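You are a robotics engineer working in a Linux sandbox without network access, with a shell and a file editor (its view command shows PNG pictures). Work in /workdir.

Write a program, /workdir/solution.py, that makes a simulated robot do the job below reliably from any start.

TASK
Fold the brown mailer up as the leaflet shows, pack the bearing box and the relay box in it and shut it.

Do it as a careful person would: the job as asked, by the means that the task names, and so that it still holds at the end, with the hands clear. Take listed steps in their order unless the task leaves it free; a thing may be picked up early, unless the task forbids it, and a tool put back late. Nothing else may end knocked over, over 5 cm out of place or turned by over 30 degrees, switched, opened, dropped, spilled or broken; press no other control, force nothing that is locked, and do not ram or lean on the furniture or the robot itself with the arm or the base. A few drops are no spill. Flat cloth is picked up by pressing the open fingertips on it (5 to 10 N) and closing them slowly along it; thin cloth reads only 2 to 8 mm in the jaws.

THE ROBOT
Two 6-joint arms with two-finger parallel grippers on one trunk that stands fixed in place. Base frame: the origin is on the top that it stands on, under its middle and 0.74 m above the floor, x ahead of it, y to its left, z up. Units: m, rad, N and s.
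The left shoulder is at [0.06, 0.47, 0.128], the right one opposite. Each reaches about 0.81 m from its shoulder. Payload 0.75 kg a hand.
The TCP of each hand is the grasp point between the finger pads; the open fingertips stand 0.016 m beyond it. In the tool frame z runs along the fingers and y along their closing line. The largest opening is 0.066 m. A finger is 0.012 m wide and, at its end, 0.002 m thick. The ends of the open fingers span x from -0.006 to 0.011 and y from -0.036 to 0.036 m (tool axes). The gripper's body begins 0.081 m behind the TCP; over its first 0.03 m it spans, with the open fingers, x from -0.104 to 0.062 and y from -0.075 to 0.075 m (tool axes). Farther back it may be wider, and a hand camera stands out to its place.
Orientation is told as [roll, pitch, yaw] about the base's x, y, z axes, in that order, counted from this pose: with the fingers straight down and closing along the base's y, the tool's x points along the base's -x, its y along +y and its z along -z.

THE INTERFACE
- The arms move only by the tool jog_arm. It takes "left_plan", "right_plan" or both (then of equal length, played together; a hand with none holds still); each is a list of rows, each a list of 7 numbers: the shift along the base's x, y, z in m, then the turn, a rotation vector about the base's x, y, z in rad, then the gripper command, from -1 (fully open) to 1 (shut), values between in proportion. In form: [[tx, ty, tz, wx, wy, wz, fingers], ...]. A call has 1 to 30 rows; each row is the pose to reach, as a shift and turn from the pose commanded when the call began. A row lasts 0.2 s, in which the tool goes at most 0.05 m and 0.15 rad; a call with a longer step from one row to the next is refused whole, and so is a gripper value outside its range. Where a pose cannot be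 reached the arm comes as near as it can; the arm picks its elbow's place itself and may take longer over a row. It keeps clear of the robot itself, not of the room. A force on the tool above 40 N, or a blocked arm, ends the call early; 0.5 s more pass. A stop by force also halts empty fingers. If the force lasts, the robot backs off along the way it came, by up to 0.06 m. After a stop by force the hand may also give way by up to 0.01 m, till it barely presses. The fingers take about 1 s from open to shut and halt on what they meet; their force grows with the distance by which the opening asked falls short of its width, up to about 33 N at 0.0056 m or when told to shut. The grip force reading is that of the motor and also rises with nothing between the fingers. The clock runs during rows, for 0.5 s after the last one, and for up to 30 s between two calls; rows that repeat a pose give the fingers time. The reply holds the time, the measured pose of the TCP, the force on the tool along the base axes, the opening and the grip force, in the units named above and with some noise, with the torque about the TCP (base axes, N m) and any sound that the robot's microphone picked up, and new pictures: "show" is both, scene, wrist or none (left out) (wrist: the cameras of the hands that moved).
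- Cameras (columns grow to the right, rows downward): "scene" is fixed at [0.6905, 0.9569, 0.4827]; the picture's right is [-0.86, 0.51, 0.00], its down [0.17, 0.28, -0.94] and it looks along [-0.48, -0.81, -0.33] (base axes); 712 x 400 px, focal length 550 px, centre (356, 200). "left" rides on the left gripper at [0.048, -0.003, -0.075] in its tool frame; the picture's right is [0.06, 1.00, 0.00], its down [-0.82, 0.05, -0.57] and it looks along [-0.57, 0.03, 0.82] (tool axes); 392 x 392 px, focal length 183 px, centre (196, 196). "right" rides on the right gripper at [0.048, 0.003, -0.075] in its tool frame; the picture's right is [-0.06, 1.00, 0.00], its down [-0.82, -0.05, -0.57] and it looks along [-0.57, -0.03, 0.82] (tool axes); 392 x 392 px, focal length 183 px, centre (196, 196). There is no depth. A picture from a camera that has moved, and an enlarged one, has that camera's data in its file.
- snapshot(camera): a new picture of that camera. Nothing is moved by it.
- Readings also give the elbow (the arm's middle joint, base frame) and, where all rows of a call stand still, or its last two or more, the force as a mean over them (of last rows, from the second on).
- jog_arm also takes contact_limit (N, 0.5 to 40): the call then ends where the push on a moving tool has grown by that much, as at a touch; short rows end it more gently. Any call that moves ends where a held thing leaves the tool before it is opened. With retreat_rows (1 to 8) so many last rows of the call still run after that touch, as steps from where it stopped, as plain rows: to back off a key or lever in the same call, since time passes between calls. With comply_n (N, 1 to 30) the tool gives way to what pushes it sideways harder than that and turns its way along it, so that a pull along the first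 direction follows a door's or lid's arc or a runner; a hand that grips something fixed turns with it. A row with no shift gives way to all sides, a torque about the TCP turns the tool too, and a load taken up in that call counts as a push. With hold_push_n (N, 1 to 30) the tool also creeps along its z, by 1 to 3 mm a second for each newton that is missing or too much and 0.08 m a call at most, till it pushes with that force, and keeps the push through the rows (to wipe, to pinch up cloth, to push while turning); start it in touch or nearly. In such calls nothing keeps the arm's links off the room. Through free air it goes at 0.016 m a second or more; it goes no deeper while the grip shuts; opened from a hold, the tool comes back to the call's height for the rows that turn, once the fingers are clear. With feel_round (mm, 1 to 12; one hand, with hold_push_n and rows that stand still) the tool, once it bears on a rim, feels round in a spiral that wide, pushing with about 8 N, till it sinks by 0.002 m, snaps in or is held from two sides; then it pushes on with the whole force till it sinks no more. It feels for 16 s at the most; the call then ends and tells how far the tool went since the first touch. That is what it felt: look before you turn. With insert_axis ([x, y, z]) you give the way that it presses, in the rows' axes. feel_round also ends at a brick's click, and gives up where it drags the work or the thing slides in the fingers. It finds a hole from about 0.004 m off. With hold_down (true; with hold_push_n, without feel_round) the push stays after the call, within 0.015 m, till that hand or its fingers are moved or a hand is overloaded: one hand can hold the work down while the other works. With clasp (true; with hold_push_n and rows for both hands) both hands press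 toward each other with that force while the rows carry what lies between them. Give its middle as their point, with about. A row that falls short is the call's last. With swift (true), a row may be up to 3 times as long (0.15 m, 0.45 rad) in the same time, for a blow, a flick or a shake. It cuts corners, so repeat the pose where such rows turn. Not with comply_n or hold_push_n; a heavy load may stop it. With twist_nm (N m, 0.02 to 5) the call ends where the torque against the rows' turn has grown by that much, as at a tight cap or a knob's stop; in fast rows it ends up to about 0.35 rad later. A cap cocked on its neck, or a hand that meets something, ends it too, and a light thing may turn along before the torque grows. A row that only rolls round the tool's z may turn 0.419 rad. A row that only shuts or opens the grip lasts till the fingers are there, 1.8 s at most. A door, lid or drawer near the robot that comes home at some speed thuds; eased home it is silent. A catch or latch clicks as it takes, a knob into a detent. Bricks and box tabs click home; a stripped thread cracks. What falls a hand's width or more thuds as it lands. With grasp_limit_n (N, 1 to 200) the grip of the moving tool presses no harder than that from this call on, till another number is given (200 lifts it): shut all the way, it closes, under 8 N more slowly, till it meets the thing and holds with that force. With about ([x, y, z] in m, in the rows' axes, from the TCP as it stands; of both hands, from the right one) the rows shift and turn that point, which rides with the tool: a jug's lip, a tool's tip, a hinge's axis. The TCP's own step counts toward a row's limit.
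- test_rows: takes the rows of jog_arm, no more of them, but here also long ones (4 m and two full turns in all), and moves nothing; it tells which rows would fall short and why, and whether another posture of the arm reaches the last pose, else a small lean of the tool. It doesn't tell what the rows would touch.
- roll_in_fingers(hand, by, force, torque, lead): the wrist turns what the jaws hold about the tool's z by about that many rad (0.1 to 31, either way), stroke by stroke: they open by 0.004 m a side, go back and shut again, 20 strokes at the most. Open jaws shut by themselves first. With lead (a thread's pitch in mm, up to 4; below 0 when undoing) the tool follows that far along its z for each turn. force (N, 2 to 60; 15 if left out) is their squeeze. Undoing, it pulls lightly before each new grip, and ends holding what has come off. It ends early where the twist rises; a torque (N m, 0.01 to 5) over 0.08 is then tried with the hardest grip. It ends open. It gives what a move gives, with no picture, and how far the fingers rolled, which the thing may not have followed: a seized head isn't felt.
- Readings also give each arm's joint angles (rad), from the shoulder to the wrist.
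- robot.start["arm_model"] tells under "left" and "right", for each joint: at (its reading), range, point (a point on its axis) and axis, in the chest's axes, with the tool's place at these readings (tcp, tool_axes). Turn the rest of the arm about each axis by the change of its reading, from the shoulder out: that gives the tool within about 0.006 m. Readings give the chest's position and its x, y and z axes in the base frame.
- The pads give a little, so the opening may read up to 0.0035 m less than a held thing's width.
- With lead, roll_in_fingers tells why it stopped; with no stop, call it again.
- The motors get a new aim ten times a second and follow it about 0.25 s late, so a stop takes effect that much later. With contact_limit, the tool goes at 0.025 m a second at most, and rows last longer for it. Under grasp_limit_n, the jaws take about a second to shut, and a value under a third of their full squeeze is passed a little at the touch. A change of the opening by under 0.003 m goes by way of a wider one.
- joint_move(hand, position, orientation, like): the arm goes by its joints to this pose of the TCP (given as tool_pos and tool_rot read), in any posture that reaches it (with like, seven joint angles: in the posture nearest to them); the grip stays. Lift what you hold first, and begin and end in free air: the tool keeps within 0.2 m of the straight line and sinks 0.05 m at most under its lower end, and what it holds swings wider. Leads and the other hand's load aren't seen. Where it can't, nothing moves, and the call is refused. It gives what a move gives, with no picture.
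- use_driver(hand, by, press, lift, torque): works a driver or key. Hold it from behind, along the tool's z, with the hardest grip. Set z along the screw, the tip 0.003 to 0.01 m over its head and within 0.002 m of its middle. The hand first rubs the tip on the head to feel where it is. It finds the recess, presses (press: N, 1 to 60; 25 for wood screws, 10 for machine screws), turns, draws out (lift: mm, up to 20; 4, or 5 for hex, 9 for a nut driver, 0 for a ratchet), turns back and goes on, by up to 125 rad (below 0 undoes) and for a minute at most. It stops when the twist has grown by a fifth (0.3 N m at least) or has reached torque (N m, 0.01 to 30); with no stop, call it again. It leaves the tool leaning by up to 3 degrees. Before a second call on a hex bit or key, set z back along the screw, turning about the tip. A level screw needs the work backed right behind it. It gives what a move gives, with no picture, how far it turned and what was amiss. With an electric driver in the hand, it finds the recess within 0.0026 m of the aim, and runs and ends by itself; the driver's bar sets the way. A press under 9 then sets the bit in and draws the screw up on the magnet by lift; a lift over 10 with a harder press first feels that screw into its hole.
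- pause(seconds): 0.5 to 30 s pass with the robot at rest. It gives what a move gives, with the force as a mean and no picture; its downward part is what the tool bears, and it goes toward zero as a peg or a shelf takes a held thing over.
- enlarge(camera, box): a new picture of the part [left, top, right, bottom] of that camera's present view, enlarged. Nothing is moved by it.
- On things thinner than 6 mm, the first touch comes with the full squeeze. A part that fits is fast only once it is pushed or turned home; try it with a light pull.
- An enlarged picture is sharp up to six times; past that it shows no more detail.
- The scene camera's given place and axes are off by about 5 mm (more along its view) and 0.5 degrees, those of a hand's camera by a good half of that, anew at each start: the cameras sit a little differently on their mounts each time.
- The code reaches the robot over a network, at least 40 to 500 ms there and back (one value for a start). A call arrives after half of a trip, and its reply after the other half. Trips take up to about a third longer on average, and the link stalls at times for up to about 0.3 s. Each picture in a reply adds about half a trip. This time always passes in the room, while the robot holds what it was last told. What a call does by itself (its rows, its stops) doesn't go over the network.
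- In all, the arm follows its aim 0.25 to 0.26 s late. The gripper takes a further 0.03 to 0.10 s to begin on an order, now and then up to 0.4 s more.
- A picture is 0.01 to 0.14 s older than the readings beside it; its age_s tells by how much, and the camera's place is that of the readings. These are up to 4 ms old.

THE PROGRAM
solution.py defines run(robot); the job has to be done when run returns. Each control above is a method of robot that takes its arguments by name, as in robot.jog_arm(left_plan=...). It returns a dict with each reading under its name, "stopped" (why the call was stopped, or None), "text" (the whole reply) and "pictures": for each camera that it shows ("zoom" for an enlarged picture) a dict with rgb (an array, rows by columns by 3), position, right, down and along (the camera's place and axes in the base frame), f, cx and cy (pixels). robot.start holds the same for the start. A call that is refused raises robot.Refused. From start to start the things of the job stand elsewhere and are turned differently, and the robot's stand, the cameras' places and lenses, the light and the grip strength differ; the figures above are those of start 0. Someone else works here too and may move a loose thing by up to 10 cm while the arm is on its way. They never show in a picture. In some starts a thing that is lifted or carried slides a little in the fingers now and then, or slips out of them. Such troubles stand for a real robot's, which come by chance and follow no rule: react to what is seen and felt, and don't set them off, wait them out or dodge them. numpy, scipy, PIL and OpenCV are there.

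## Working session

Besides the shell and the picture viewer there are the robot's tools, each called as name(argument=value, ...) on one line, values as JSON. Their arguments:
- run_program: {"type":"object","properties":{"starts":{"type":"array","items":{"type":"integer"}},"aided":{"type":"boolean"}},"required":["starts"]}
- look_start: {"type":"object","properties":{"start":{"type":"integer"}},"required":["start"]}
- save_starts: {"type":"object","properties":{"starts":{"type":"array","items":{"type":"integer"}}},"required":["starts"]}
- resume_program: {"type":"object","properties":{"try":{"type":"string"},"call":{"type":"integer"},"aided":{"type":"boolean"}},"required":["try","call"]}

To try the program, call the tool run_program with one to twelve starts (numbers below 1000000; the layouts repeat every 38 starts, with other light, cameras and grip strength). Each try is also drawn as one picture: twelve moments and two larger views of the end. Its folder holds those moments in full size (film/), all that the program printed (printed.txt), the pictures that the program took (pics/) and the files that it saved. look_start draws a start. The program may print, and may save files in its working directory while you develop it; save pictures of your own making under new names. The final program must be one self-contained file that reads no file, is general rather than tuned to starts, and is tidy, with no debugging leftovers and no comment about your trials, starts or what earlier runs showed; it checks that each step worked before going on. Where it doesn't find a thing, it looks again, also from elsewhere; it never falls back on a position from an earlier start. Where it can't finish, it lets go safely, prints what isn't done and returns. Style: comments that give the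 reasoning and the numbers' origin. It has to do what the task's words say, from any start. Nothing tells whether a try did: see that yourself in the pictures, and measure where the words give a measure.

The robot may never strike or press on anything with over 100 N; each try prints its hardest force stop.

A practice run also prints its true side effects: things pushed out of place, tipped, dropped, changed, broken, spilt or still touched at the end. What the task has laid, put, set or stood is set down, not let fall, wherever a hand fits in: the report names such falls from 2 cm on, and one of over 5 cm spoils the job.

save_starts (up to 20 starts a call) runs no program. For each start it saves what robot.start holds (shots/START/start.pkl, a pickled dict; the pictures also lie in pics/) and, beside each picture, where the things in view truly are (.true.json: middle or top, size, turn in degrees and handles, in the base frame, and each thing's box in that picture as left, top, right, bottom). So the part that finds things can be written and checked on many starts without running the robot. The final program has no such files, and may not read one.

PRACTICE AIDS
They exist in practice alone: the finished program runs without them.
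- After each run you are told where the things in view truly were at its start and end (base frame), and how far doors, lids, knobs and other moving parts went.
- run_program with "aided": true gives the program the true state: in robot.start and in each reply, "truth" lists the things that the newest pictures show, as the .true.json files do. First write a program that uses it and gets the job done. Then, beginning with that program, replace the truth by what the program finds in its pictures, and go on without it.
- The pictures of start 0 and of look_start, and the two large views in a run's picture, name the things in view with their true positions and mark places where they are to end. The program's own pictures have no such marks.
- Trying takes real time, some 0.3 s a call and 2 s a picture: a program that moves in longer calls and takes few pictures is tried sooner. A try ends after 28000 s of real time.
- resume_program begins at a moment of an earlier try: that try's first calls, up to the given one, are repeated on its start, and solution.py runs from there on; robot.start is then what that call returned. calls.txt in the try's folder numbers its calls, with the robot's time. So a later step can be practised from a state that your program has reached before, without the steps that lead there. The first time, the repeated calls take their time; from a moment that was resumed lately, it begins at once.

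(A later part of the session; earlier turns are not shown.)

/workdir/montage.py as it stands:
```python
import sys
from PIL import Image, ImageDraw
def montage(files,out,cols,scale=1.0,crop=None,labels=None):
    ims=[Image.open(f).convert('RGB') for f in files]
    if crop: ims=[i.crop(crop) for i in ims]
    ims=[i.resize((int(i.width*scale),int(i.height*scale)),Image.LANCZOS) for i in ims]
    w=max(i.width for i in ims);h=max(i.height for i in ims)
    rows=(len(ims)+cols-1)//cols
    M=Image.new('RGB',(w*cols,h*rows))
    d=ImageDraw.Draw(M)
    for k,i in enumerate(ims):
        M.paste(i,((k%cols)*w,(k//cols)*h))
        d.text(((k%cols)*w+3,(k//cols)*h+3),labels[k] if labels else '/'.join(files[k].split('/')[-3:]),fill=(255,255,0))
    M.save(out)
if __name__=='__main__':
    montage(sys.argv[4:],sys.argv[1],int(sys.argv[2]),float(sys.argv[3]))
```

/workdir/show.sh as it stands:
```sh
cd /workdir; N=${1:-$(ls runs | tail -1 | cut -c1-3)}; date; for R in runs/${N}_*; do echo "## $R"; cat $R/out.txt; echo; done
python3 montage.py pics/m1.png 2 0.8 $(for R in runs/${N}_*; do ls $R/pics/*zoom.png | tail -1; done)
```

run_program(starts=[9,18,12,3], aided=true)

```text
start 9: the program ran to its end; ended at 748 s after 398 calls; force stops 1, the hardest at 40 N; side effects: none; picture: runs/064_start9/film.png
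truly, at the start (base frame, m): brown mailer middle [0.178, -0.018, 0.002], turned 53.0 degrees; bearing box middle [0.105, -0.254, 0.008], turned 98.0 degrees; brown mailer inside top [0.175, -0.016, 0.003], turned 53.0 degrees; relay box middle [-0.006, 0.265, 0.009], turned -6.0 degrees; brown mailer right front ear middle [0.312, 0.024, 0.002], turned to -0.0 degrees (shut 90.0, open 0.0); brown mailer right inner wall middle [0.291, 0.133, 0.002], turned to 0.0 degrees (shut 90.0, open 0.0); brown mailer right wall top middle [0.271, 0.107, 0.002], turned to 0.0 degrees (shut 90.0, open 0.0); brown mailer right outer wall middle [0.252, 0.081, 0.002], turned to -0.0 degrees (shut 90.0, open 0.0); brown mailer front wall middle [0.245, -0.068, 0.002], turned to 0.0 degrees (shut 90.0, open 0.0); brown mailer left front ear middle [0.176, -0.158, 0.002], turned to -0.0 degrees (shut 90.0, open 0.0); brown mailer right back ear middle [0.18, 0.122, 0.002], turned to 0.0 degrees (shut 90.0, open 0.0); brown mailer left outer wall middle [0.105, -0.117, 0.002], turned to -0.0 degrees (shut 90.0, open 0.0); brown mailer back wall middle [0.111, 0.032, 0.002], turned to -0.0 degrees (shut 90.0, open 0.0); brown mailer right lid wing middle [0.107, 0.164, 0.002], turned to 0.0 degrees (shut 90.0, open 0.0); brown mailer left inner wall middle [0.066, -0.169, 0.002], turned to 0.0 degrees (shut 90.0, open 0.0); brown mailer left back ear middle [0.044, -0.06, 0.002], turned to 0.0 degrees (shut 90.0, open 0.0)
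truly, at the end (base frame, m): brown mailer middle [0.206, 0.023, 0.002], turned 82.0 degrees; bearing box middle [0.203, -0.007, 0.011], turned 83.0 degrees; brown mailer inside top [0.202, 0.024, 0.003], turned 82.0 degrees; relay box middle [0.219, 0.051, 0.012], turned -7.0 degrees; brown mailer right wall top middle [0.218, 0.113, 0.06], turned to 93.0 degrees (shut 90.0, open 0.0); brown mailer right inner wall middle [0.218, 0.109, 0.031], turned to 86.3 degrees (shut 90.0, open 0.0); brown mailer right outer wall middle [0.219, 0.116, 0.031], turned to 89.5 degrees (shut 90.0, open 0.0); brown mailer right back ear middle [0.186, 0.117, 0.032], turned to 89.4 degrees (shut 90.0, open 0.0); brown mailer right front ear middle [0.251, 0.108, 0.032], turned to 89.4 degrees (shut 90.0, open 0.0); brown mailer right lid wing middle [0.143, 0.136, 0.11], turned to -1.2 degrees (shut 90.0, open 0.0); brown mailer back wall middle [0.15, 0.031, 0.031], turned to 84.7 degrees (shut 90.0, open 0.0); brown mailer front wall middle [0.262, 0.016, 0.031], turned to 85.2 degrees (shut 90.0, open 0.0); brown mailer lid middle [0.13, 0.033, 0.11], turned to -14.3 degrees (shut 90.0, open 0.0); brown mailer left wall top middle [0.194, -0.066, 0.061], turned to 81.2 degrees (shut 90.0, open 0.0); brown mailer left lid wing middle [0.132, -0.064, 0.116], turned to 49.4 degrees (shut 90.0, open 0.0); brown mailer left front ear middle [0.227, -0.07, 0.032], turned to 89.4 degrees (shut 90.0, open 0.0)
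truly, parts that move: brown mailer right front ear turns from 90 (shut) to 0 (open) degrees: -0 at the start, -21 to 157.5 on the way, 89.4 at the end; brown mailer right inner wall turns from 90 (shut) to 0 (open) degrees: 0 at the start, 0 to 108.5 on the way, 86.3 at the end; brown mailer right wall top turns from 90 (shut) to 0 (open) degrees: 0 at the start, 0 to 96.7 on the way, 93 at the end; brown mailer right outer wall turns from 90 (shut) to 0 (open) degrees: -0 at the start, -0.2 to 90.9 on the way, 89.5 at the end; brown mailer front wall turns from 90 (shut) to 0 (open) degrees: 0 at the start, 0 to 145.3 on the way, 85.2 at the end; brown mailer left front ear turns from 90 (shut) to 0 (open) degrees: -0 at the start, -21 to 158.2 on the way, 89.4 at the end; brown mailer right back ear turns from 90 (shut) to 0 (open) degrees: 0 at the start, 0 to 172 on the way, 89.4 at the end; brown mailer left outer wall turns from 90 (shut) to 0 (open) degrees: -0 at the start, -0.1 to 91.5 on the way, 89.5 at the end

start 18: the program ran to its end; ended at 138 s after 99 calls; force stops 0; side effects: none; picture: runs/064_start18/film.png
truly, at the start (base frame, m): brown mailer middle [0.132, 0.017, 0.002], turned 103.0 degrees; bearing box middle [0.0, -0.206, 0.008], turned -62.0 degrees; brown mailer inside top [0.128, 0.016, 0.003], turned 103.0 degrees; relay box middle [0.006, 0.328, 0.009], turned -145.0 degrees; brown mailer right front ear middle [0.186, 0.146, 0.002], turned to -0.0 degrees (shut 90.0, open 0.0); brown mailer left inner wall middle [0.174, -0.166, 0.002], turned to 0.0 degrees (shut 90.0, open 0.0)
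truly, at the end (base frame, m): brown mailer middle [0.227, -0.004, 0.004], turned 90.0 degrees; bearing box middle [0.0, -0.206, 0.008], turned -62.0 degrees; brown mailer inside top [0.223, -0.004, 0.005], turned 90.0 degrees; relay box middle [0.006, 0.328, 0.009], turned -145.0 degrees; brown mailer right wall top middle [0.226, 0.152, 0.004], turned to 0.8 degrees (shut 90.0, open 0.0); brown mailer right inner wall middle [0.226, 0.184, 0.005], turned to -0.0 degrees (shut 90.0, open 0.0); brown mailer left wall top middle [0.227, -0.16, 0.004], turned to 0.5 degrees (shut 90.0, open 0.0); brown mailer right outer wall middle [0.226, 0.119, 0.004], turned to 0.3 degrees (shut 90.0, open 0.0); brown mailer left inner wall middle [0.228, -0.192, 0.004], turned to -0.0 degrees (shut 90.0, open 0.0); brown mailer left outer wall middle [0.227, -0.127, 0.004], turned to 0.3 degrees (shut 90.0, open 0.0); brown mailer left back ear middle [0.145, -0.118, 0.007], turned to 0.1 degrees (shut 90.0, open 0.0); brown mailer right back ear middle [0.144, 0.109, 0.007], turned to 0.1 degrees (shut 90.0, open 0.0); brown mailer right front ear middle [0.308, 0.11, -0.003], turned to 0.1 degrees (shut 90.0, open 0.0); brown mailer left front ear middle [0.309, -0.117, -0.003], turned to 0.1 degrees (shut 90.0, open 0.0); brown mailer left lid wing middle [0.061, -0.108, 0.004], turned to 0.1 degrees (shut 90.0, open 0.0); brown mailer right lid wing middle [0.06, 0.099, 0.004], turned to 0.0 degrees (shut 90.0, open 0.0)
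truly, parts that move: brown mailer right front ear turns from 90 (shut) to 0 (open) degrees: -0 at the start, -0 to 0.1 on the way, 0.1 at the end; brown mailer left inner wall turns from 90 (shut) to 0 (open) degrees: 0 at the start, 0 to 0 on the way, -0 at the end; brown mailer left outer wall turns from 90 (shut) to 0 (open) degrees: -0 at the start, -0.1 to 0.3 on the way, 0.3 at the end; brown mailer right wall top turns from 90 (shut) to 0 (open) degrees: 0 at the start, 0 to 0.9 on the way, 0.8 at the end; brown mailer right outer wall turns from 90 (shut) to 0 (open) degrees: -0 at the start, -0 to 0.3 on the way, 0.3 at the end; brown mailer right inner wall turns from 90 (shut) to 0 (open) degrees: 0 at the start, 0 to 0 on the way, -0 at the end; brown mailer left front ear turns from 90 (shut) to 0 (open) degrees: -0 at the start, -0 to 0.1 on the way, 0.1 at the end; brown mailer left back ear turns from 90 (shut) to 0 (open) degrees: 0 at the start, 0 to 0.1 on the way, 0.1 at the end

start 12: the program ran to its end; ended at 974 s after 472 calls; force stops 0; side effects: none; picture: runs/064_start12/film.png
truly, at the start (base frame, m): brown mailer middle [0.24, -0.014, 0.002], turned 106.0 degrees; bearing box middle [0.084, -0.242, 0.008], turned 87.0 degrees; brown mailer inside top [0.236, -0.015, 0.003], turned 106.0 degrees; relay box middle [0.071, 0.168, 0.009], turned 19.0 degrees; brown mailer right front ear middle [0.286, 0.119, 0.002], turned to -0.0 degrees (shut 90.0, open 0.0); brown mailer front wall middle [0.319, 0.01, 0.002], turned to 0.0 degrees (shut 90.0, open 0.0); brown mailer right outer wall middle [0.205, 0.104, 0.002], turned to -0.0 degrees (shut 90.0, open 0.0); brown mailer right wall top middle [0.195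, 0.136, 0.002], turned to 0.0 degrees (shut 90.0, open 0.0); brown mailer right inner wall middle [0.186, 0.167, 0.002], turned to 0.0 degrees (shut 90.0, open 0.0); brown mailer left inner wall middle [0.293, -0.194, 0.002], turned to 0.0 degrees (shut 90.0, open 0.0); brown mailer left wall top middle [0.284, -0.163, 0.002], turned to 0.0 degrees (shut 90.0, open 0.0); brown mailer left outer wall middle [0.274, -0.132, 0.002], turned to -0.0 degrees (shut 90.0, open 0.0); brown mailer right back ear middle [0.129, 0.072, 0.002], turned to 0.0 degrees (shut 90.0, open 0.0); brown mailer left front ear middle [0.35, -0.099, 0.002], turned to -0.0 degrees (shut 90.0, open 0.0); brown mailer left back ear middle [0.193, -0.146, 0.002], turned to 0.0 degrees (shut 90.0, open 0.0); brown mailer back wall middle [0.159, -0.037, 0.002], turned to -0.0 degrees (shut 90.0, open 0.0)
truly, at the end (base frame, m): brown mailer right wall top middle [0.213, 0.107, 0.061], turned to 89.9 degrees (shut 90.0, open 0.0); brown mailer left wall top middle [0.217, -0.073, 0.06], turned to 92.0 degrees (shut 90.0, open 0.0); brown mailer right outer wall middle [0.213, 0.11, 0.031], turned to 89.5 degrees (shut 90.0, open 0.0); brown mailer right lid wing middle [0.209, 0.097, 0.037], turned to 95.0 degrees (shut 90.0, open 0.0); brown mailer right inner wall middle [0.213, 0.103, 0.032], turned to 89.4 degrees (shut 90.0, open 0.0); brown mailer left outer wall middle [0.217, -0.077, 0.031], turned to 89.5 degrees (shut 90.0, open 0.0); brown mailer left lid wing middle [0.213, -0.063, 0.037], turned to 95.3 degrees (shut 90.0, open 0.0); brown mailer left inner wall middle [0.217, -0.069, 0.031], turned to 87.3 degrees (shut 90.0, open 0.0); brown mailer lid middle [0.211, 0.017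, 0.058], turned to 94.6 degrees (shut 90.0, open 0.0); brown mailer tuck flap middle [0.265, 0.018, 0.03], turned to 84.6 degrees (shut 90.0, open 0.0); brown mailer front wall middle [0.268, 0.018, 0.031], turned to 91.3 degrees (shut 90.0, open 0.0); brown mailer back wall middle [0.16, 0.016, 0.031], turned to 87.9 degrees (shut 90.0, open 0.0); leaflet middle [-0.181, -0.055, 0.133], turned 97.0 degrees
truly, parts that move: brown mailer right front ear turns from 90 (shut) to 0 (open) degrees: -0 at the start, -53 to 156.1 on the way, 89.5 at the end; brown mailer front wall turns from 90 (shut) to 0 (open) degrees: 0 at the start, 0 to 154.9 on the way, 91.3 at the end; brown mailer right outer wall turns from 90 (shut) to 0 (open) degrees: -0 at the start, -0.2 to 90.5 on the way, 89.5 at the end; brown mailer right wall top turns from 90 (shut) to 0 (open) degrees: 0 at the start, 0 to 96.5 on the way, 89.9 at the end; brown mailer right inner wall turns from 90 (shut) to 0 (open) degrees: 0 at the start, 0 to 108.9 on the way, 89.4 at the end; brown mailer left inner wall turns from 90 (shut) to 0 (open) degrees: 0 at the start, 0 to 110.8 on the way, 87.3 at the end; brown mailer left wall top turns from 90 (shut) to 0 (open) degrees: 0 at the start, 0 to 92.4 on the way, 92 at the end; brown mailer left outer wall turns from 90 (shut) to 0 (open) degrees: -0 at the start, -0.2 to 90.6 on the way, 89.5 at the end

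start 3: the program ran to its end; ended at 749 s after 355 calls; force stops 0; side effects: none; picture: runs/064_start3/film.png
truly, at the start (base frame, m): brown mailer middle [0.159, 0.022, 0.002], turned 65.0 degrees; bearing box middle [0.108, -0.353, 0.008], turned 156.0 degrees; brown mailer inside top [0.156, 0.024, 0.003], turned 65.0 degrees; relay box middle [0.088, 0.279, 0.009], turned -35.0 degrees; brown mailer right front ear middle [0.282, 0.091, 0.002], turned to -0.0 degrees (shut 90.0, open 0.0); brown mailer right wall top middle [0.225, 0.164, 0.002], turned to 0.0 degrees (shut 90.0, open 0.0); brown mailer right inner wall middle [0.239, 0.193, 0.002], turned to 0.0 degrees (shut 90.0, open 0.0); brown mailer right outer wall middle [0.211, 0.134, 0.002], turned to -0.0 degrees (shut 90.0, open 0.0); brown mailer front wall middle [0.235, -0.013, 0.002], turned to 0.0 degrees (shut 90.0, open 0.0); brown mailer right back ear middle [0.133, 0.16, 0.002], turned to 0.0 degrees (shut 90.0, open 0.0); brown mailer left front ear middle [0.186, -0.115, 0.002], turned to -0.0 degrees (shut 90.0, open 0.0); brown mailer back wall middle [0.084, 0.058, 0.002], turned to -0.0 degrees (shut 90.0, open 0.0); brown mailer right lid wing middle [0.053, 0.186, 0.002], turned to 0.0 degrees (shut 90.0, open 0.0); brown mailer left outer wall middle [0.107, -0.089, 0.002], turned to -0.0 degrees (shut 90.0, open 0.0); brown mailer left wall top middle [0.094, -0.119, 0.002], turned to 0.0 degrees (shut 90.0, open 0.0); brown mailer left inner wall middle [0.08, -0.148, 0.002], turned to 0.0 degrees (shut 90.0, open 0.0)
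truly, at the end (base frame, m): brown mailer middle [0.205, 0.0, 0.002], turned 90.0 degrees; bearing box middle [0.108, -0.353, 0.008], turned 156.0 degrees; brown mailer inside top [0.201, 0.0, 0.003], turned 90.0 degrees; relay box middle [0.088, 0.279, 0.009], turned -35.0 degrees; brown mailer right wall top middle [0.205, 0.09, 0.061], turned to 88.2 degrees (shut 90.0, open 0.0); brown mailer right lid wing middle [0.126, 0.104, 0.11], turned to -1.1 degrees (shut 90.0, open 0.0); brown mailer right outer wall middle [0.205, 0.093, 0.031], turned to 89.6 degrees (shut 90.0, open 0.0); brown mailer right back ear middle [0.172, 0.09, 0.032], turned to 89.4 degrees (shut 90.0, open 0.0); brown mailer left wall top middle [0.205, -0.091, 0.061], turned to 80.7 degrees (shut 90.0, open 0.0); brown mailer left lid wing middle [0.126, -0.104, 0.11], turned to 0.4 degrees (shut 90.0, open 0.0); brown mailer left outer wall middle [0.205, -0.094, 0.031], turned to 89.6 degrees (shut 90.0, open 0.0); brown mailer left front ear middle [0.234, -0.09, 0.029], turned to 90.0 degrees (shut 90.0, open 0.0); brown mailer left inner wall middle [0.205, -0.087, 0.033], turned to 98.5 degrees (shut 90.0, open 0.0); brown mailer left back ear middle [0.171, -0.09, 0.032], turned to 89.9 degrees (shut 90.0, open 0.0); brown mailer lid middle [0.127, 0.0, 0.109], turned to -13.8 degrees (shut 90.0, open 0.0); brown mailer tuck flap middle [0.1, 0.0, 0.183], turned to -0.0 degrees (shut 90.0, open 0.0)
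truly, parts that move: brown mailer right front ear turns from 90 (shut) to 0 (open) degrees: -0 at the start, -44.8 to 157.5 on the way, 89.9 at the end; brown mailer right wall top turns from 90 (shut) to 0 (open) degrees: 0 at the start, -0.1 to 98.2 on the way, 88.2 at the end; brown mailer right inner wall turns from 90 (shut) to 0 (open) degrees: 0 at the start, 0 to 110.9 on the way, 91.1 at the end; brown mailer right outer wall turns from 90 (shut) to 0 (open) degrees: -0 at the start, -0.2 to 90.6 on the way, 89.6 at the end; brown mailer front wall turns from 90 (shut) to 0 (open) degrees: 0 at the start, 0 to 152.5 on the way, 90.9 at the end; brown mailer right back ear turns from 90 (shut) to 0 (open) degrees: 0 at the start, 0 to 172 on the way, 89.4 at the end; brown mailer left front ear turns from 90 (shut) to 0 (open) degrees: -0 at the start, -44.8 to 158.7 on the way, 90 at the end; brown mailer back wall turns from 90 (shut) to 0 (open) degrees: -0 at the start, -0 to 92.6 on the way, 83.8 at the end
```

```bash
cd /workdir && sh show.sh | cut -c1-300 | head -80
```

```text
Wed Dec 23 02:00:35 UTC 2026
## runs/064_start12
cal [ 4.1 -1.3] 0.7 [-10  -8  -2  30 -10  50] [ 2.5 -2.  -6.9] [ 13  -1   5 -43 -33  27] [-1.8  0.1  3.4]
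ok0@24   posture 48 clear_way:918/slide:895 -0.32
ok1@74 ok2@115 ok3@164 ok4@213 ok5@233 ok6@240   !! 263 left_side:1265/roll_side:1253 ['heard: click, click']
ok7@269   !! 292 right_side:1274/roll_side:1253 ['heard: click, click']
ok8@300 ok9@305   !! 321 pack:935/put_in:974 ['stopped in row 7 (right hand): the held thing left the tool; the commanded pose is now the measured one']
ok10@369   posture 377 fold_wing:1313/crease_wing:1331 -0.46
  posture 378 fold_wing:1313/crease_wing:1332 -0.31
  posture 405 fold_wing:1313/crease_wing:1331 -0.4
ok11@420 ok12@429 ok13@440 ok14@451 ok15@469 DONE t=973

## runs/064_start18
cal [-7.3  0.4] -0.1 [  6  -3  13 -30  27 -23] [ 0.1 -0.  -4. ] [  7  -9  11 -10  14  19] [ 1.5 -3.4 -1.5]
ok0@24 ok1@54 FAILED 2 fold the front wall 98 Failed('the front would not come up')

## runs/064_start3
cal [ 3. -0.] -0.0 [ -7 -12  10  27 -16 -18] [ 2.5 -0.9 -4.4] [ -4  -8   3  20 -22 -41] [-2.   0.  -3.2]
ok0@24 ok1@54 ok2@84 ok3@133 ok4@182 ok5@202 ok6@209   !! 226 left_side:1265/roll_side:1250 ['stopped in row 7 (left hand): the held thing left the tool; the commanded pose is now the measured one']
  !! 229 left_side:1265/roll_side:1253 ['heard: click, click']
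ok7@235   !! 256 right_side:1274/roll_side:1250 ['stopped in row 7 (right hand): the held thing left the tool; the commanded pose is now the measured one']
  !! 259 right_side:1274/roll_side:1253 ['heard: click, click']
ok8@267 ok9@282   !! 285 pick:946/slide:884 ["right hand out of reach, approached as far as the arm can: row 9 (row 9: the arm would meet the robot's body; short by 0.009 m and 0.0 rad)"]
  !! 287 slide:889/press:728 ["right hand out of reach, approached as far as the arm can: row 1 (row 1: the arm would meet the robot's body; short by 0.006 m and 0.0 rad)"]
  !! 288 slide:889/press:729 ["right hand out of reach, approached as far as the arm can: row 1 (row 1: the arm would meet the robot's body; short by 0.005 m and 0.0 rad)"]
  !! 297 pick:946/slide:884 ["right hand out of reach, approached as far as the arm can: row 9 (row 9: the arm would meet the robot's body; short by 0.009 m and 0.0 rad)"]
  !! 299 slide:889/press:728 ["right hand out of reach, approached as far as the arm can: row 1 (row 1: the arm would meet the robot's body; short by 0.006 m and 0.0 rad)"]
  !! 300 slide:889/press:729 ["right hand out of reach, approached as far as the arm can: row 1 (row 1: the arm would meet the robot's body; short by 0.004 m and 0.0 rad)"]
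  !! 309 pick:946/slide:884 ["right hand out of reach, approached as far as the arm can: row 9 (row 9: the arm would meet the robot's body; short by 0.009 m and 0.0 rad)"]
  !! 311 slide:889/press:728 ["right hand out of reach, approached as far as the arm can: row 1 (row 1: the arm would meet the robot's body; short by 0.006 m and 0.0 rad)"]
  !! 312 slide:889/press:729 ["right hand out of reach, approached as far as the arm can: row 1 (row 1: the arm would meet the robot's body; short by 0.004 m and 0.0 rad)"]
  !! 321 pick:946/slide:884 ["right hand out of reach, approached as far as the arm can: row 9 (row 9: the arm would meet the robot's body; short by 0.011 m and 0.0 rad)"]
  !! 323 slide:889/press:728 ["right hand out of reach, approached as far as the arm can: row 1 (row 1: the arm would meet the robot's body; short by 0.005 m and 0.0 rad)"]
  !! 324 slide:889/press:729 ["right hand out of reach, approached as far as the arm can: row 1 (row 1: the arm would meet the robot's body; short by 0.004 m and 0.0 rad)"]
  !! 333 pick:946/slide:884 ["right hand out of reach, approached as far as the arm can: row 9 (row 9: the arm would meet the robot's body; short by 0.009 m and 0.0 rad)"]
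  !! 335 slide:889/press:728 ["right hand out of reach, approached as far as the arm can: row 1 (row 1: the arm would meet the robot's body; short by 0.006 m and 0.0 rad)"]
  !! 336 slide:889/press:729 ["right hand out of reach, approached as far as the arm can: row 1 (row 1: the arm would meet the robot's body; short by 0.004 m and 0.0 rad)"]
  !! 345 pick:946/slide:884 ["right hand out of reach, approached as far as the arm can: row 9 (row 9: the arm would meet the robot's body; short by 0.009 m and 0.0 rad)"]
  !! 347 slide:889/press:728 ["right hand out of reach, approached as far as the arm can: row 1 (row 1: the arm would meet the robot's body; short by 0.006 m and 0.0 rad)"]
  !! 348 slide:889/press:729 ["right hand out of reach, approached as far as the arm can: row 1 (row 1: the arm would meet the robot's body; short by 0.004 m and 0.0 rad)"]
FAILED 10 pack the boxes 354 Failed('the bearing box is not packed')

## runs/064_start9
cal [ 2.5 -2.1] -0.3 [ 32   1  -5 -40 -40 -82] [ 2.5  1.4 -7.9] [  2   8  -7 -44  24 -42] [ 1.8  3.1 -4.5]
ok0@24 ok1@64   !! 98 fold_front:1061 ['stopped in row 3 (left hand): the force on the tool passed its limit at 40 N (the readings are from after the stop); the commanded pose is now the mea']
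ok2@105 ok3@153 ok4@201 ok5@221 ok6@228   !! 251 left_side:1265/roll_side:1253 ['heard: click, click']
ok7@257   !! 280 right_side:1274/roll_side:1253 ['heard: click, click']
ok8@288 ok9@303 ok10@352   !! 360 fold_wing:1313/crease_wing:1331 ['the right upper arm leant on something, up to 130 N', 'stopped in row 4 (right hand): the arm was blocked (upper arm on something outside); the commanded pose is now the measured one']
  posture 360 fold_wing:1313/crease_wing:1331 -0.4
  !! 361 fold_wing:1313/crease_wing:1332 ['the right upper arm leant on something, up to 29 N']
  posture 361 fold_wing:1313/crease_wing:1332 -0.31
  !! 368 fold_wing:1313/crease_wing:1331 ['the right upper arm leant on something, up to 28 N', 'stopped in row 5 (right hand): the arm was blocked; the commanded pose is now the measured one']
  posture 368 fold_wing:1313/crease_wing:1331 -0.4
  !! 369 fold_wing:1313/crease_wing:1332 ['the right upper arm leant on something, up to 6 N']
  !! 376 fold_wing:1313/crease_wing:1331 ['the right upper arm leant on something, up to 7 N']
  !! 391 fold_wing:1313/crease_wing:1331 ['the right upper arm leant on something, up to 29 N', 'stopped in row 6 (right hand): the arm was blocked (upper arm on something outside); the commanded pose is now the measured one']
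  posture 391 fold_wing:1313/crease_wing:1331 -0.4
FAILED 11 fold the wings 397 Failed('a lid wing does not stand square')
```

```bash
cd /workdir && nproc; for s in 12 3 9 18; do echo "## $s"; grep -E '^(look|==)' runs/064_start$s/log.txt | cut -c1-150; done
```

```text
2
## 12
== 0 find the blank
== 1 bring it between the arms
look 55 q0.56 0s M(244 -15 107)  err(-0.1 0.2 0.6) 
look 64 q0.56 0s M(249 -5 94)  err(-0.4 0.5 -0.3) 
look 73 q0.56 0s M(251 -1 92)  err(-0.3 -0.2 0.7) 
== 2 fold the front wall
look 85 q0.53 0s M(251 -1 92) front=6 err(-0.6 -0.3 -0.2) 
look 96 q0.54 0s M(251 -1 92) front=22 err(-1.0 0.6 -0.2) 
look 114 q0.51 1s M(251 -2 92) front=90 fear+=-29 fear-=-27 err(0.1 0.4 0.6) 
== 3 fold the left ears
look 122 q0.49 0s M(251 -3 92)  err(-0.6 0.3 0.6) 
look 133 q0.49 0s M(251 -3 92) inner+=17 err(-0.5 0.1 0.5) 
look 144 q0.47 0s M(251 -3 91) bear+=20 err(-0.6 0.3 0.5) 
look 152 q0.49 0s M(251 -3 92) bear+=97 err(-0.5 0.4 0.5) 
look 161 q0.48 0s M(251 -4 91) fear+=96 err(-1.3 0.2 0.4) 
== 4 fold the right ears
look 171 q0.55 0s M(251 -3 91)  err(-0.7 -0.7 0.4) 
look 182 q0.56 0s M(250 -1 92) inner-=15 err(0.1 -0.4 0.6) 
look 193 q0.55 0s M(250 -1 92) bear-=22 err(-0.4 -0.4 -0.3) 
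look 201 q0.56 0s M(250 -1 92) bear-=96 err(-0.3 -0.2 0.6) 
look 210 q0.55 0s M(250 1 92) fear-=93 err(0.4 -0.4 0.1) 
== 5 raise the back wall
look 217 q0.55 0s M(250 1 92)  err(-0.0 -0.1 0.2) 
look 222 q0.54 0s M(326 -1 90)  err(-0.6 1.3 -0.0) 
look 232 q0.48 0s M(219 6 94) back=93 lid=0 err(0.3 0.5 0.1) bear-:96/88
== 6 lean the lid back
look 239 q0.51 0s M(215 7 96) lid=-14 err(-0.2 1.0 -0.0) 
== 7 roll the left side wall
look 248 q0.52 0s M(217 8 96) outer+=48 inner+=20 err(-0.1 0.2 0.6) 
look 252 q0.53 0s M(217 7 95) back=89 err(-0.6 0.2 0.4) 
look 256 q0.51 0s M(217 7 95) back=86 err(-0.9 0.2 0.4) 
look 268 q0.52 0s M(219 5 94) outer+=89 top+=91 inner+=96 err(-0.9 0.3 0.4) top+:91/81 bear+:96/90
== 8 roll the right side wall
look 277 q0.35 0s M(219 6 94) back=83 err(0.0 -0.3 0.4) top+:81/86 inner+:99/93
look 285 q0.29 0s M(219 7 95) outer-=46 inner-=22 err(0.7 -0.2 0.7) inner-:22/16
look 297 q0.24 0s M(220 8 95) outer-=89 top-=70 inner-=119 err(-1.1 0.2 0.5) inner-:119/99 top-:70/80 fear-:94/90
== 9 set the tray straight
look 304 q0.48 0s M(219 8 95)  err(-0.2 0.8 0.4) 
== 10 pack the boxes
look 328 q0.48 0s M(219 8 95)  err(-0.3 0.8 0.4) 
look 342 q0.48 0s M(219 8 95)  err(-0.4 0.7 0.5) 
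look 368 q0.47 0s M(219 8 95)  err(-0.8 1.0 0.5) 
== 11 fold the wings
look 376 q0.24 0s M(220 7 95)  err(-1.3 0.2 0.4) 
look 384 q0.26 0s M(220 7 95) lid=-14 wing-=57 err(-0.5 -0.1 0.4) 
look 391 q0.22 0s M(219 7 95) lid=-15 wing-=93 err(-0.9 -0.3 0.4) 
look 397 q0.49 0s M(219 7 96)  err(-0.5 -0.0 0.6) 
look 404 q0.51 0s M(220 6 96)  err(-0.5 -0.4 0.5) inner-:100/89 top-:81/91
look 412 q0.51 0s M(219 7 96) lid=-14 wing+=57 err(0.1 0.3 0.6) 
look 419 q0.53 0s M(219 7 95) lid=-15 wing+=97 err(0.5 0.5 0.3) 
== 12 fold the tuck flap
look 428 q0.52 0s M(218 7 95) lid=-15 flap=53 err(-0.3 1.0 0.5) 
== 13 lower the lid
look 439 q0.50 0s M(219 7 95) back=91 lid=44 flap=52 err(-0.6 0.6 0.1) 
== 14 tuck the flap in
look 448 q0.44 0s M(222 7 93) back=85 lid=96 flap=78 err(-0.6 1.3 0.1) front:92/84 outer-:93/90
== 15 press the mailer shut
look 455 q0.47 0s M(223 7 93)  err(-0.4 0.6 0.1) 
look 468 q0.50 1s M(219 15 92) front=93 back=88 lid=93 err(-0.4 0.2 0.8) 
## 3
== 0 find the blank
== 1 bring it between the arms
look 35 q0.53 0s M(161 22 65)  err(-0.2 0.6 -0.1) 
look 44 q0.56 0s M(201 3 85)  err(-0.9 0.4 -0.0) 
look 53 q0.54 0s M(209 2 88)  err(-0.2 0.3 0.2) 
== 2 fold the front wall
look 65 q0.54 0s M(209 2 88) front=11 err(0.0 0.9 0.2) 
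look 83 q0.56 1s M(209 -3 88) front=92 fear+=-22 fear-=-24 err(-0.2 0.5 0.1) 
== 3 fold the left ears
look 91 q0.52 0s M(209 -4 88)  err(-0.6 1.1 0.0) 
look 102 q0.52 0s M(210 -4 88) inner+=17 err(-0.4 0.1 -0.2) 
look 113 q0.51 0s M(210 -4 88) bear+=21 err(-0.1 0.1 -0.2) 
look 121 q0.53 0s M(210 -4 88) bear+=97 err(-0.3 0.1 -0.1) 
look 130 q0.53 0s M(211 -5 87) fear+=96 err(-0.0 0.3 0.3) 
== 4 fold the right ears
look 140 q0.49 0s M(211 -6 87)  err(-1.5 -0.3 0.4) 
look 151 q0.48 0s M(211 -5 87) inner-=16 err(-1.2 -0.3 -0.6) 
look 162 q0.48 0s M(211 -5 87) bear-=20 err(-0.9 -0.0 -0.7) 
look 170 q0.47 0s M(211 -5 87) bear-=95 err(-1.5 -0.0 0.3) 
look 179 q0.48 0s M(209 -4 87) fear-=91 err(-0.7 -0.4 -0.0) 
== 5 raise the back wall
look 186 q0.56 0s M(209 -3 87)  err(-0.4 0.2 0.0) 
look 191 q0.56 0s M(328 1 90)  err(-0.9 1.8 -0.3) 
look 201 q0.50 0s M(221 8 94) back=93 lid=0 err(-0.3 1.6 -0.2) bear-:95/88
== 6 lean the lid back
look 208 q0.54 0s M(219 10 96) lid=-15 err(-0.1 1.3 0.0) 
== 7 roll the left side wall
look 217 q0.53 0s M(221 10 96) outer+=49 inner+=21 err(-0.7 1.0 0.5) 
look 221 q0.53 0s M(221 9 95) back=88 err(-1.6 1.2 0.4) 
look 234 q0.53 0s M(226 5 93) outer+=89 top+=89 inner+=97 err(-2.4 1.3 0.4) fear+:94/90 top+:89/80 bear+:96/90
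== 8 roll the right side wall
look 243 q0.41 0s M(226 7 94) back=83 err(-0.6 1.3 -0.5) top+:80/86 inner+:100/93
look 251 q0.42 0s M(226 7 94) outer-=49 inner-=20 err(-1.0 1.6 -0.3) 
look 264 q0.38 0s M(226 8 94) outer-=89 top-=78 inner-=108 err(-1.6 0.6 0.1) inner-:108/99
== 9 set the tray straight
look 271 q0.48 0s M(225 10 94)  err(-0.5 0.9 -0.5) 
look 281 q0.46 0s M(207 -0 90)  err(-0.4 0.8 -0.3) 
== 10 pack the boxes
## 9
== 0 find the blank
== 1 bring it between the arms
look 45 q0.53 0s M(180 -20 53)  err(-0.0 0.1 -0.3) 
look 54 q0.51 0s M(208 -1 85)  err(-0.7 -1.3 -0.6) 
look 63 q0.51 0s M(209 3 88)  err(-0.2 -0.4 -0.7) 
== 2 fold the front wall
look 75 q0.51 0s M(209 3 88) front=3 err(-0.3 -0.6 -0.6) 
look 86 q0.48 0s M(208 2 89) front=16 err(-0.5 0.2 -0.4) 
look 104 q0.50 1s M(212 -6 89) front=84 fear+=-8 fear-=-7 err(-0.5 -1.4 -0.6) 
== 3 fold the left ears
look 112 q0.47 0s M(212 -6 89)  err(-1.1 -1.0 -0.6) 
look 123 q0.46 0s M(212 -6 89) inner+=16 err(-1.1 -1.5 -0.7) 
look 134 q0.44 0s M(212 -6 89) bear+=21 err(-0.6 -1.6 -0.6) 
look 142 q0.44 0s M(212 -6 89) bear+=95 err(-0.9 -1.4 -0.7) 
look 150 q0.46 0s M(212 -7 89) fear+=95 err(-0.6 -0.9 -0.4) 
== 4 fold the right ears
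look 160 q0.48 0s M(213 -6 89)  err(-0.5 -1.4 -1.2) 
look 171 q0.50 0s M(213 -4 89) inner-=14 err(0.3 -1.2 -0.9) 
look 182 q0.49 0s M(213 -4 89) bear-=21 err(-0.7 -1.1 -0.9) 
look 190 q0.50 0s M(212 -3 89) bear-=91 err(-0.0 -0.8 -0.9) bear-:91/95
look 198 q0.50 0s M(213 -3 89) fear-=93 err(-0.5 -0.5 -0.6) 
== 5 raise the back wall
look 205 q0.53 0s M(213 -3 89)  err(-0.8 -0.8 -0.6) 
look 210 q0.53 0s M(326 -1 90)  err(-2.9 2.1 -0.6) 
look 220 q0.47 0s M(219 5 94) back=92 lid=0 err(-1.4 0.1 -0.4) bear-:95/87
== 6 lean the lid back
look 227 q0.50 0s M(218 8 94) lid=-14 err(-0.3 -0.3 -0.7) 
== 7 roll the left side wall
look 236 q0.49 0s M(221 7 93) outer+=50 inner+=17 err(-1.8 -0.8 -0.7) 
look 240 q0.51 0s M(221 7 93) back=89 err(-1.9 -0.7 -0.9) 
look 244 q0.52 0s M(221 9 93) back=87 err(-0.4 -0.2 -1.1) 
look 256 q0.54 0s M(225 5 91) outer+=89 top+=79 inner+=48 err(-1.4 -0.5 -0.9) fear+:94/90 inner+:48/98 bear+:95/90
== 8 roll the right side wall
look 265 q0.46 0s M(226 6 91) back=87 err(-1.0 -1.1 -1.0) inner+:98/86 top+:82/94
look 273 q0.43 0s M(225 6 91) outer-=48 inner-=21 err(0.0 0.5 -1.0) inner-:21/18
look 285 q0.44 0s M(225 7 91) outer-=89 top-=83 inner-=103 err(-1.0 0.4 -0.8) fear-:94/89 inner-:103/98
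== 9 set the tray straight
look 292 q0.47 0s M(226 6 91)  err(-0.0 -0.0 -0.8) 
look 302 q0.45 0s M(205 1 89)  err(0.1 -0.4 -0.6) 
== 10 pack the boxes
look 327 q0.47 0s M(205 -1 89)  err(-0.2 -0.2 -0.9) 
look 351 q0.48 0s M(205 -1 89)  err(-0.1 -0.5 -0.9) 
== 11 fold the wings
look 359 q0.45 0s M(204 -2 89)  err(-1.0 0.3 -0.9) 
look 367 q0.42 0s M(200 7 82) lid=-14 wing-=5 err(-0.3 -0.7 -0.5) wing-:5/-1
look 375 q0.42 0s M(200 12 78) lid=-15 wing-=-9 err(-0.5 -1.8 -1.0) wing-:-9/-1
look 383 q0.41 0s M(197 19 82) lid=-14 wing-=44 err(-0.5 -1.1 -1.0) wing-:44/49
look 390 q0.41 0s M(207 15 79) lid=-14 wing-=26 err(-0.7 -0.6 -0.3) 
look 397 q0.43 0s M(210 21 82) lid=-14 wing-=27 err(0.0 -1.2 -0.3) wing-:27/49
## 18
== 0 find the blank
== 1 bring it between the arms
look 35 q0.59 0s M(125 17 103)  err(-0.2 -0.1 -0.1) 
look 44 q0.55 0s M(206 1 95)  err(-0.9 -0.7 -0.4) 
look 53 q0.54 0s M(210 -2 92)  err(-1.1 -0.4 -0.3) 
== 2 fold the front wall
look 65 q0.54 0s M(211 -2 91) front=0 err(-0.8 -0.5 -0.6) 
look 76 q0.54 0s M(213 -3 91) front=0 err(0.0 -1.1 0.1) 
look 87 q0.53 0s M(215 -4 91) front=0 err(-1.0 -0.5 -0.4) 
look 98 q0.39 0s M(220 -4 90) front=-6 err(0.1 -0.2 0.0) front:-6/0 back:0/-7
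```

```bash
cd /workdir && sed -n '/== 2/,$p' runs/064_start18/log.txt | head -24 | cut -c1-170
```

```text
== 2 fold the front wall
55 pinch_up:1032/press:728 +[ 45 -51  15] e[0 0 3] F[ 0 -2  4] w66 | 
56 pinch_up:1032/press:729 +[ 45 -50   2] e[ 0  1 -2] F[-1 -1 11] w66 |  dM(1 -0 0) t6
57 pinch_up:1032/press:731 +[ 45 -50   0] e[ 0  0 -2] F[ 6  2 24] w66 | back=-10 dM(-0 -1 0) t15
58 fold_front:1049/pinch_up:1035 +[ 45 -43   0] e[ 0  7 -2] F[-3 -3 24] w47 |  dM(-1 -1 0) t15
59 fold_front:1049/pinch_up:1037 +[ 44 -45  -4] e[-1  5 -5] F[ 0  1 22] w44 |  dM(0 0 0) t14
60 fold_front:1049/pinch_up:1040 +[ 44 -50   0] e[-1  0 -1] F[ 1  0 15] w64 |  dM(0 0 0) t15
61 pinch_up:1041/lift:736 +[ 45 -52  47] e[ 1 -2 -4] F[-1  0 -7] w66 | back=-0
62 look:761/stand_back:754 +[162 -15 126] e[ 1  0 -4] F[-10  -4   0] w66 -[157  -6 133] e[-2 -1  3] F[-4  0 -4] w66 | 
look 65 q0.54 0s M(211 -2 91) front=0 err(-0.8 -0.5 -0.6) 
66 pinch_up:1032/press:728 +[ 44 -51  14] e[-1  0  2] F[-1 -1  5] w66 | 
67 pinch_up:1032/press:729 +[ 46 -50   1] e[ 1  0 -3] F[-2 -1 10] w66 | back=-3 dM(0 0 0) t9
68 pinch_up:1032/press:731 +[ 46 -50  -1] e[ 0  0 -2] F[-3 -2 24] w66 | back=-10 dM(0 0 0) t15
69 fold_front:1049/pinch_up:1035 +[ 45 -42  -1] e[ 0  8 -2] F[ 7  2 23] w46 | back=-12 dM(-0 -1 -1) t16
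70 fold_front:1049/pinch_up:1037 +[ 45 -45  -4] e[ 0  6 -5] F[ 0  1 21] w44 | back=-9 dM(0 0 -0) t15
71 fold_front:1049/pinch_up:1040 +[ 44 -50   0] e[-1  0 -1] F[ 4  0 14] w64 | back=-11 dM(-0 -1 -0) t16
72 pinch_up:1041/lift:736 +[ 45 -51  47] e[ 0 -1 -3] F[-2 -1 -8] w66 | back=-0 dM(-1 2 -0) t0
73 look:761/stand_back:754 +[163 -14 128] e[ 1 -1 -2] F[-10  -5  -2] w66 -[159  -5 129] e[ 1  0 -1] F[-8 -5  2] w66 | 
look 76 q0.54 0s M(213 -3 91) front=0 err(0.0 -1.1 0.1) 
77 pinch_up:1032/press:728 +[ 45 -50  15] e[0 0 3] F[-1  0  5] w66 | 
78 pinch_up:1032/press:729 +[ 46 -50   1] e[ 1  0 -3] F[6 3 9] w66 | back=-4 dM(-0 -1 -0) t9
79 pinch_up:1032/press:731 +[ 45 -50  -2] e[ 0  0 -2] F[ 1  0 24] w66 | back=-12 dM(1 -1 -0) t16
80 fold_front:1049/pinch_up:1035 +[ 45 -43  -2] e[ 0  7 -3] F[ 7  1 22] w48 | back=-14 dM(-1 -1 -0) t18
81 fold_front:1049/pinch_up:1037 +[ 45 -45  -5] e[ 0  5 -6] F[-1  0 20] w44 | back=-10 dM(0 0 -0) t15
```

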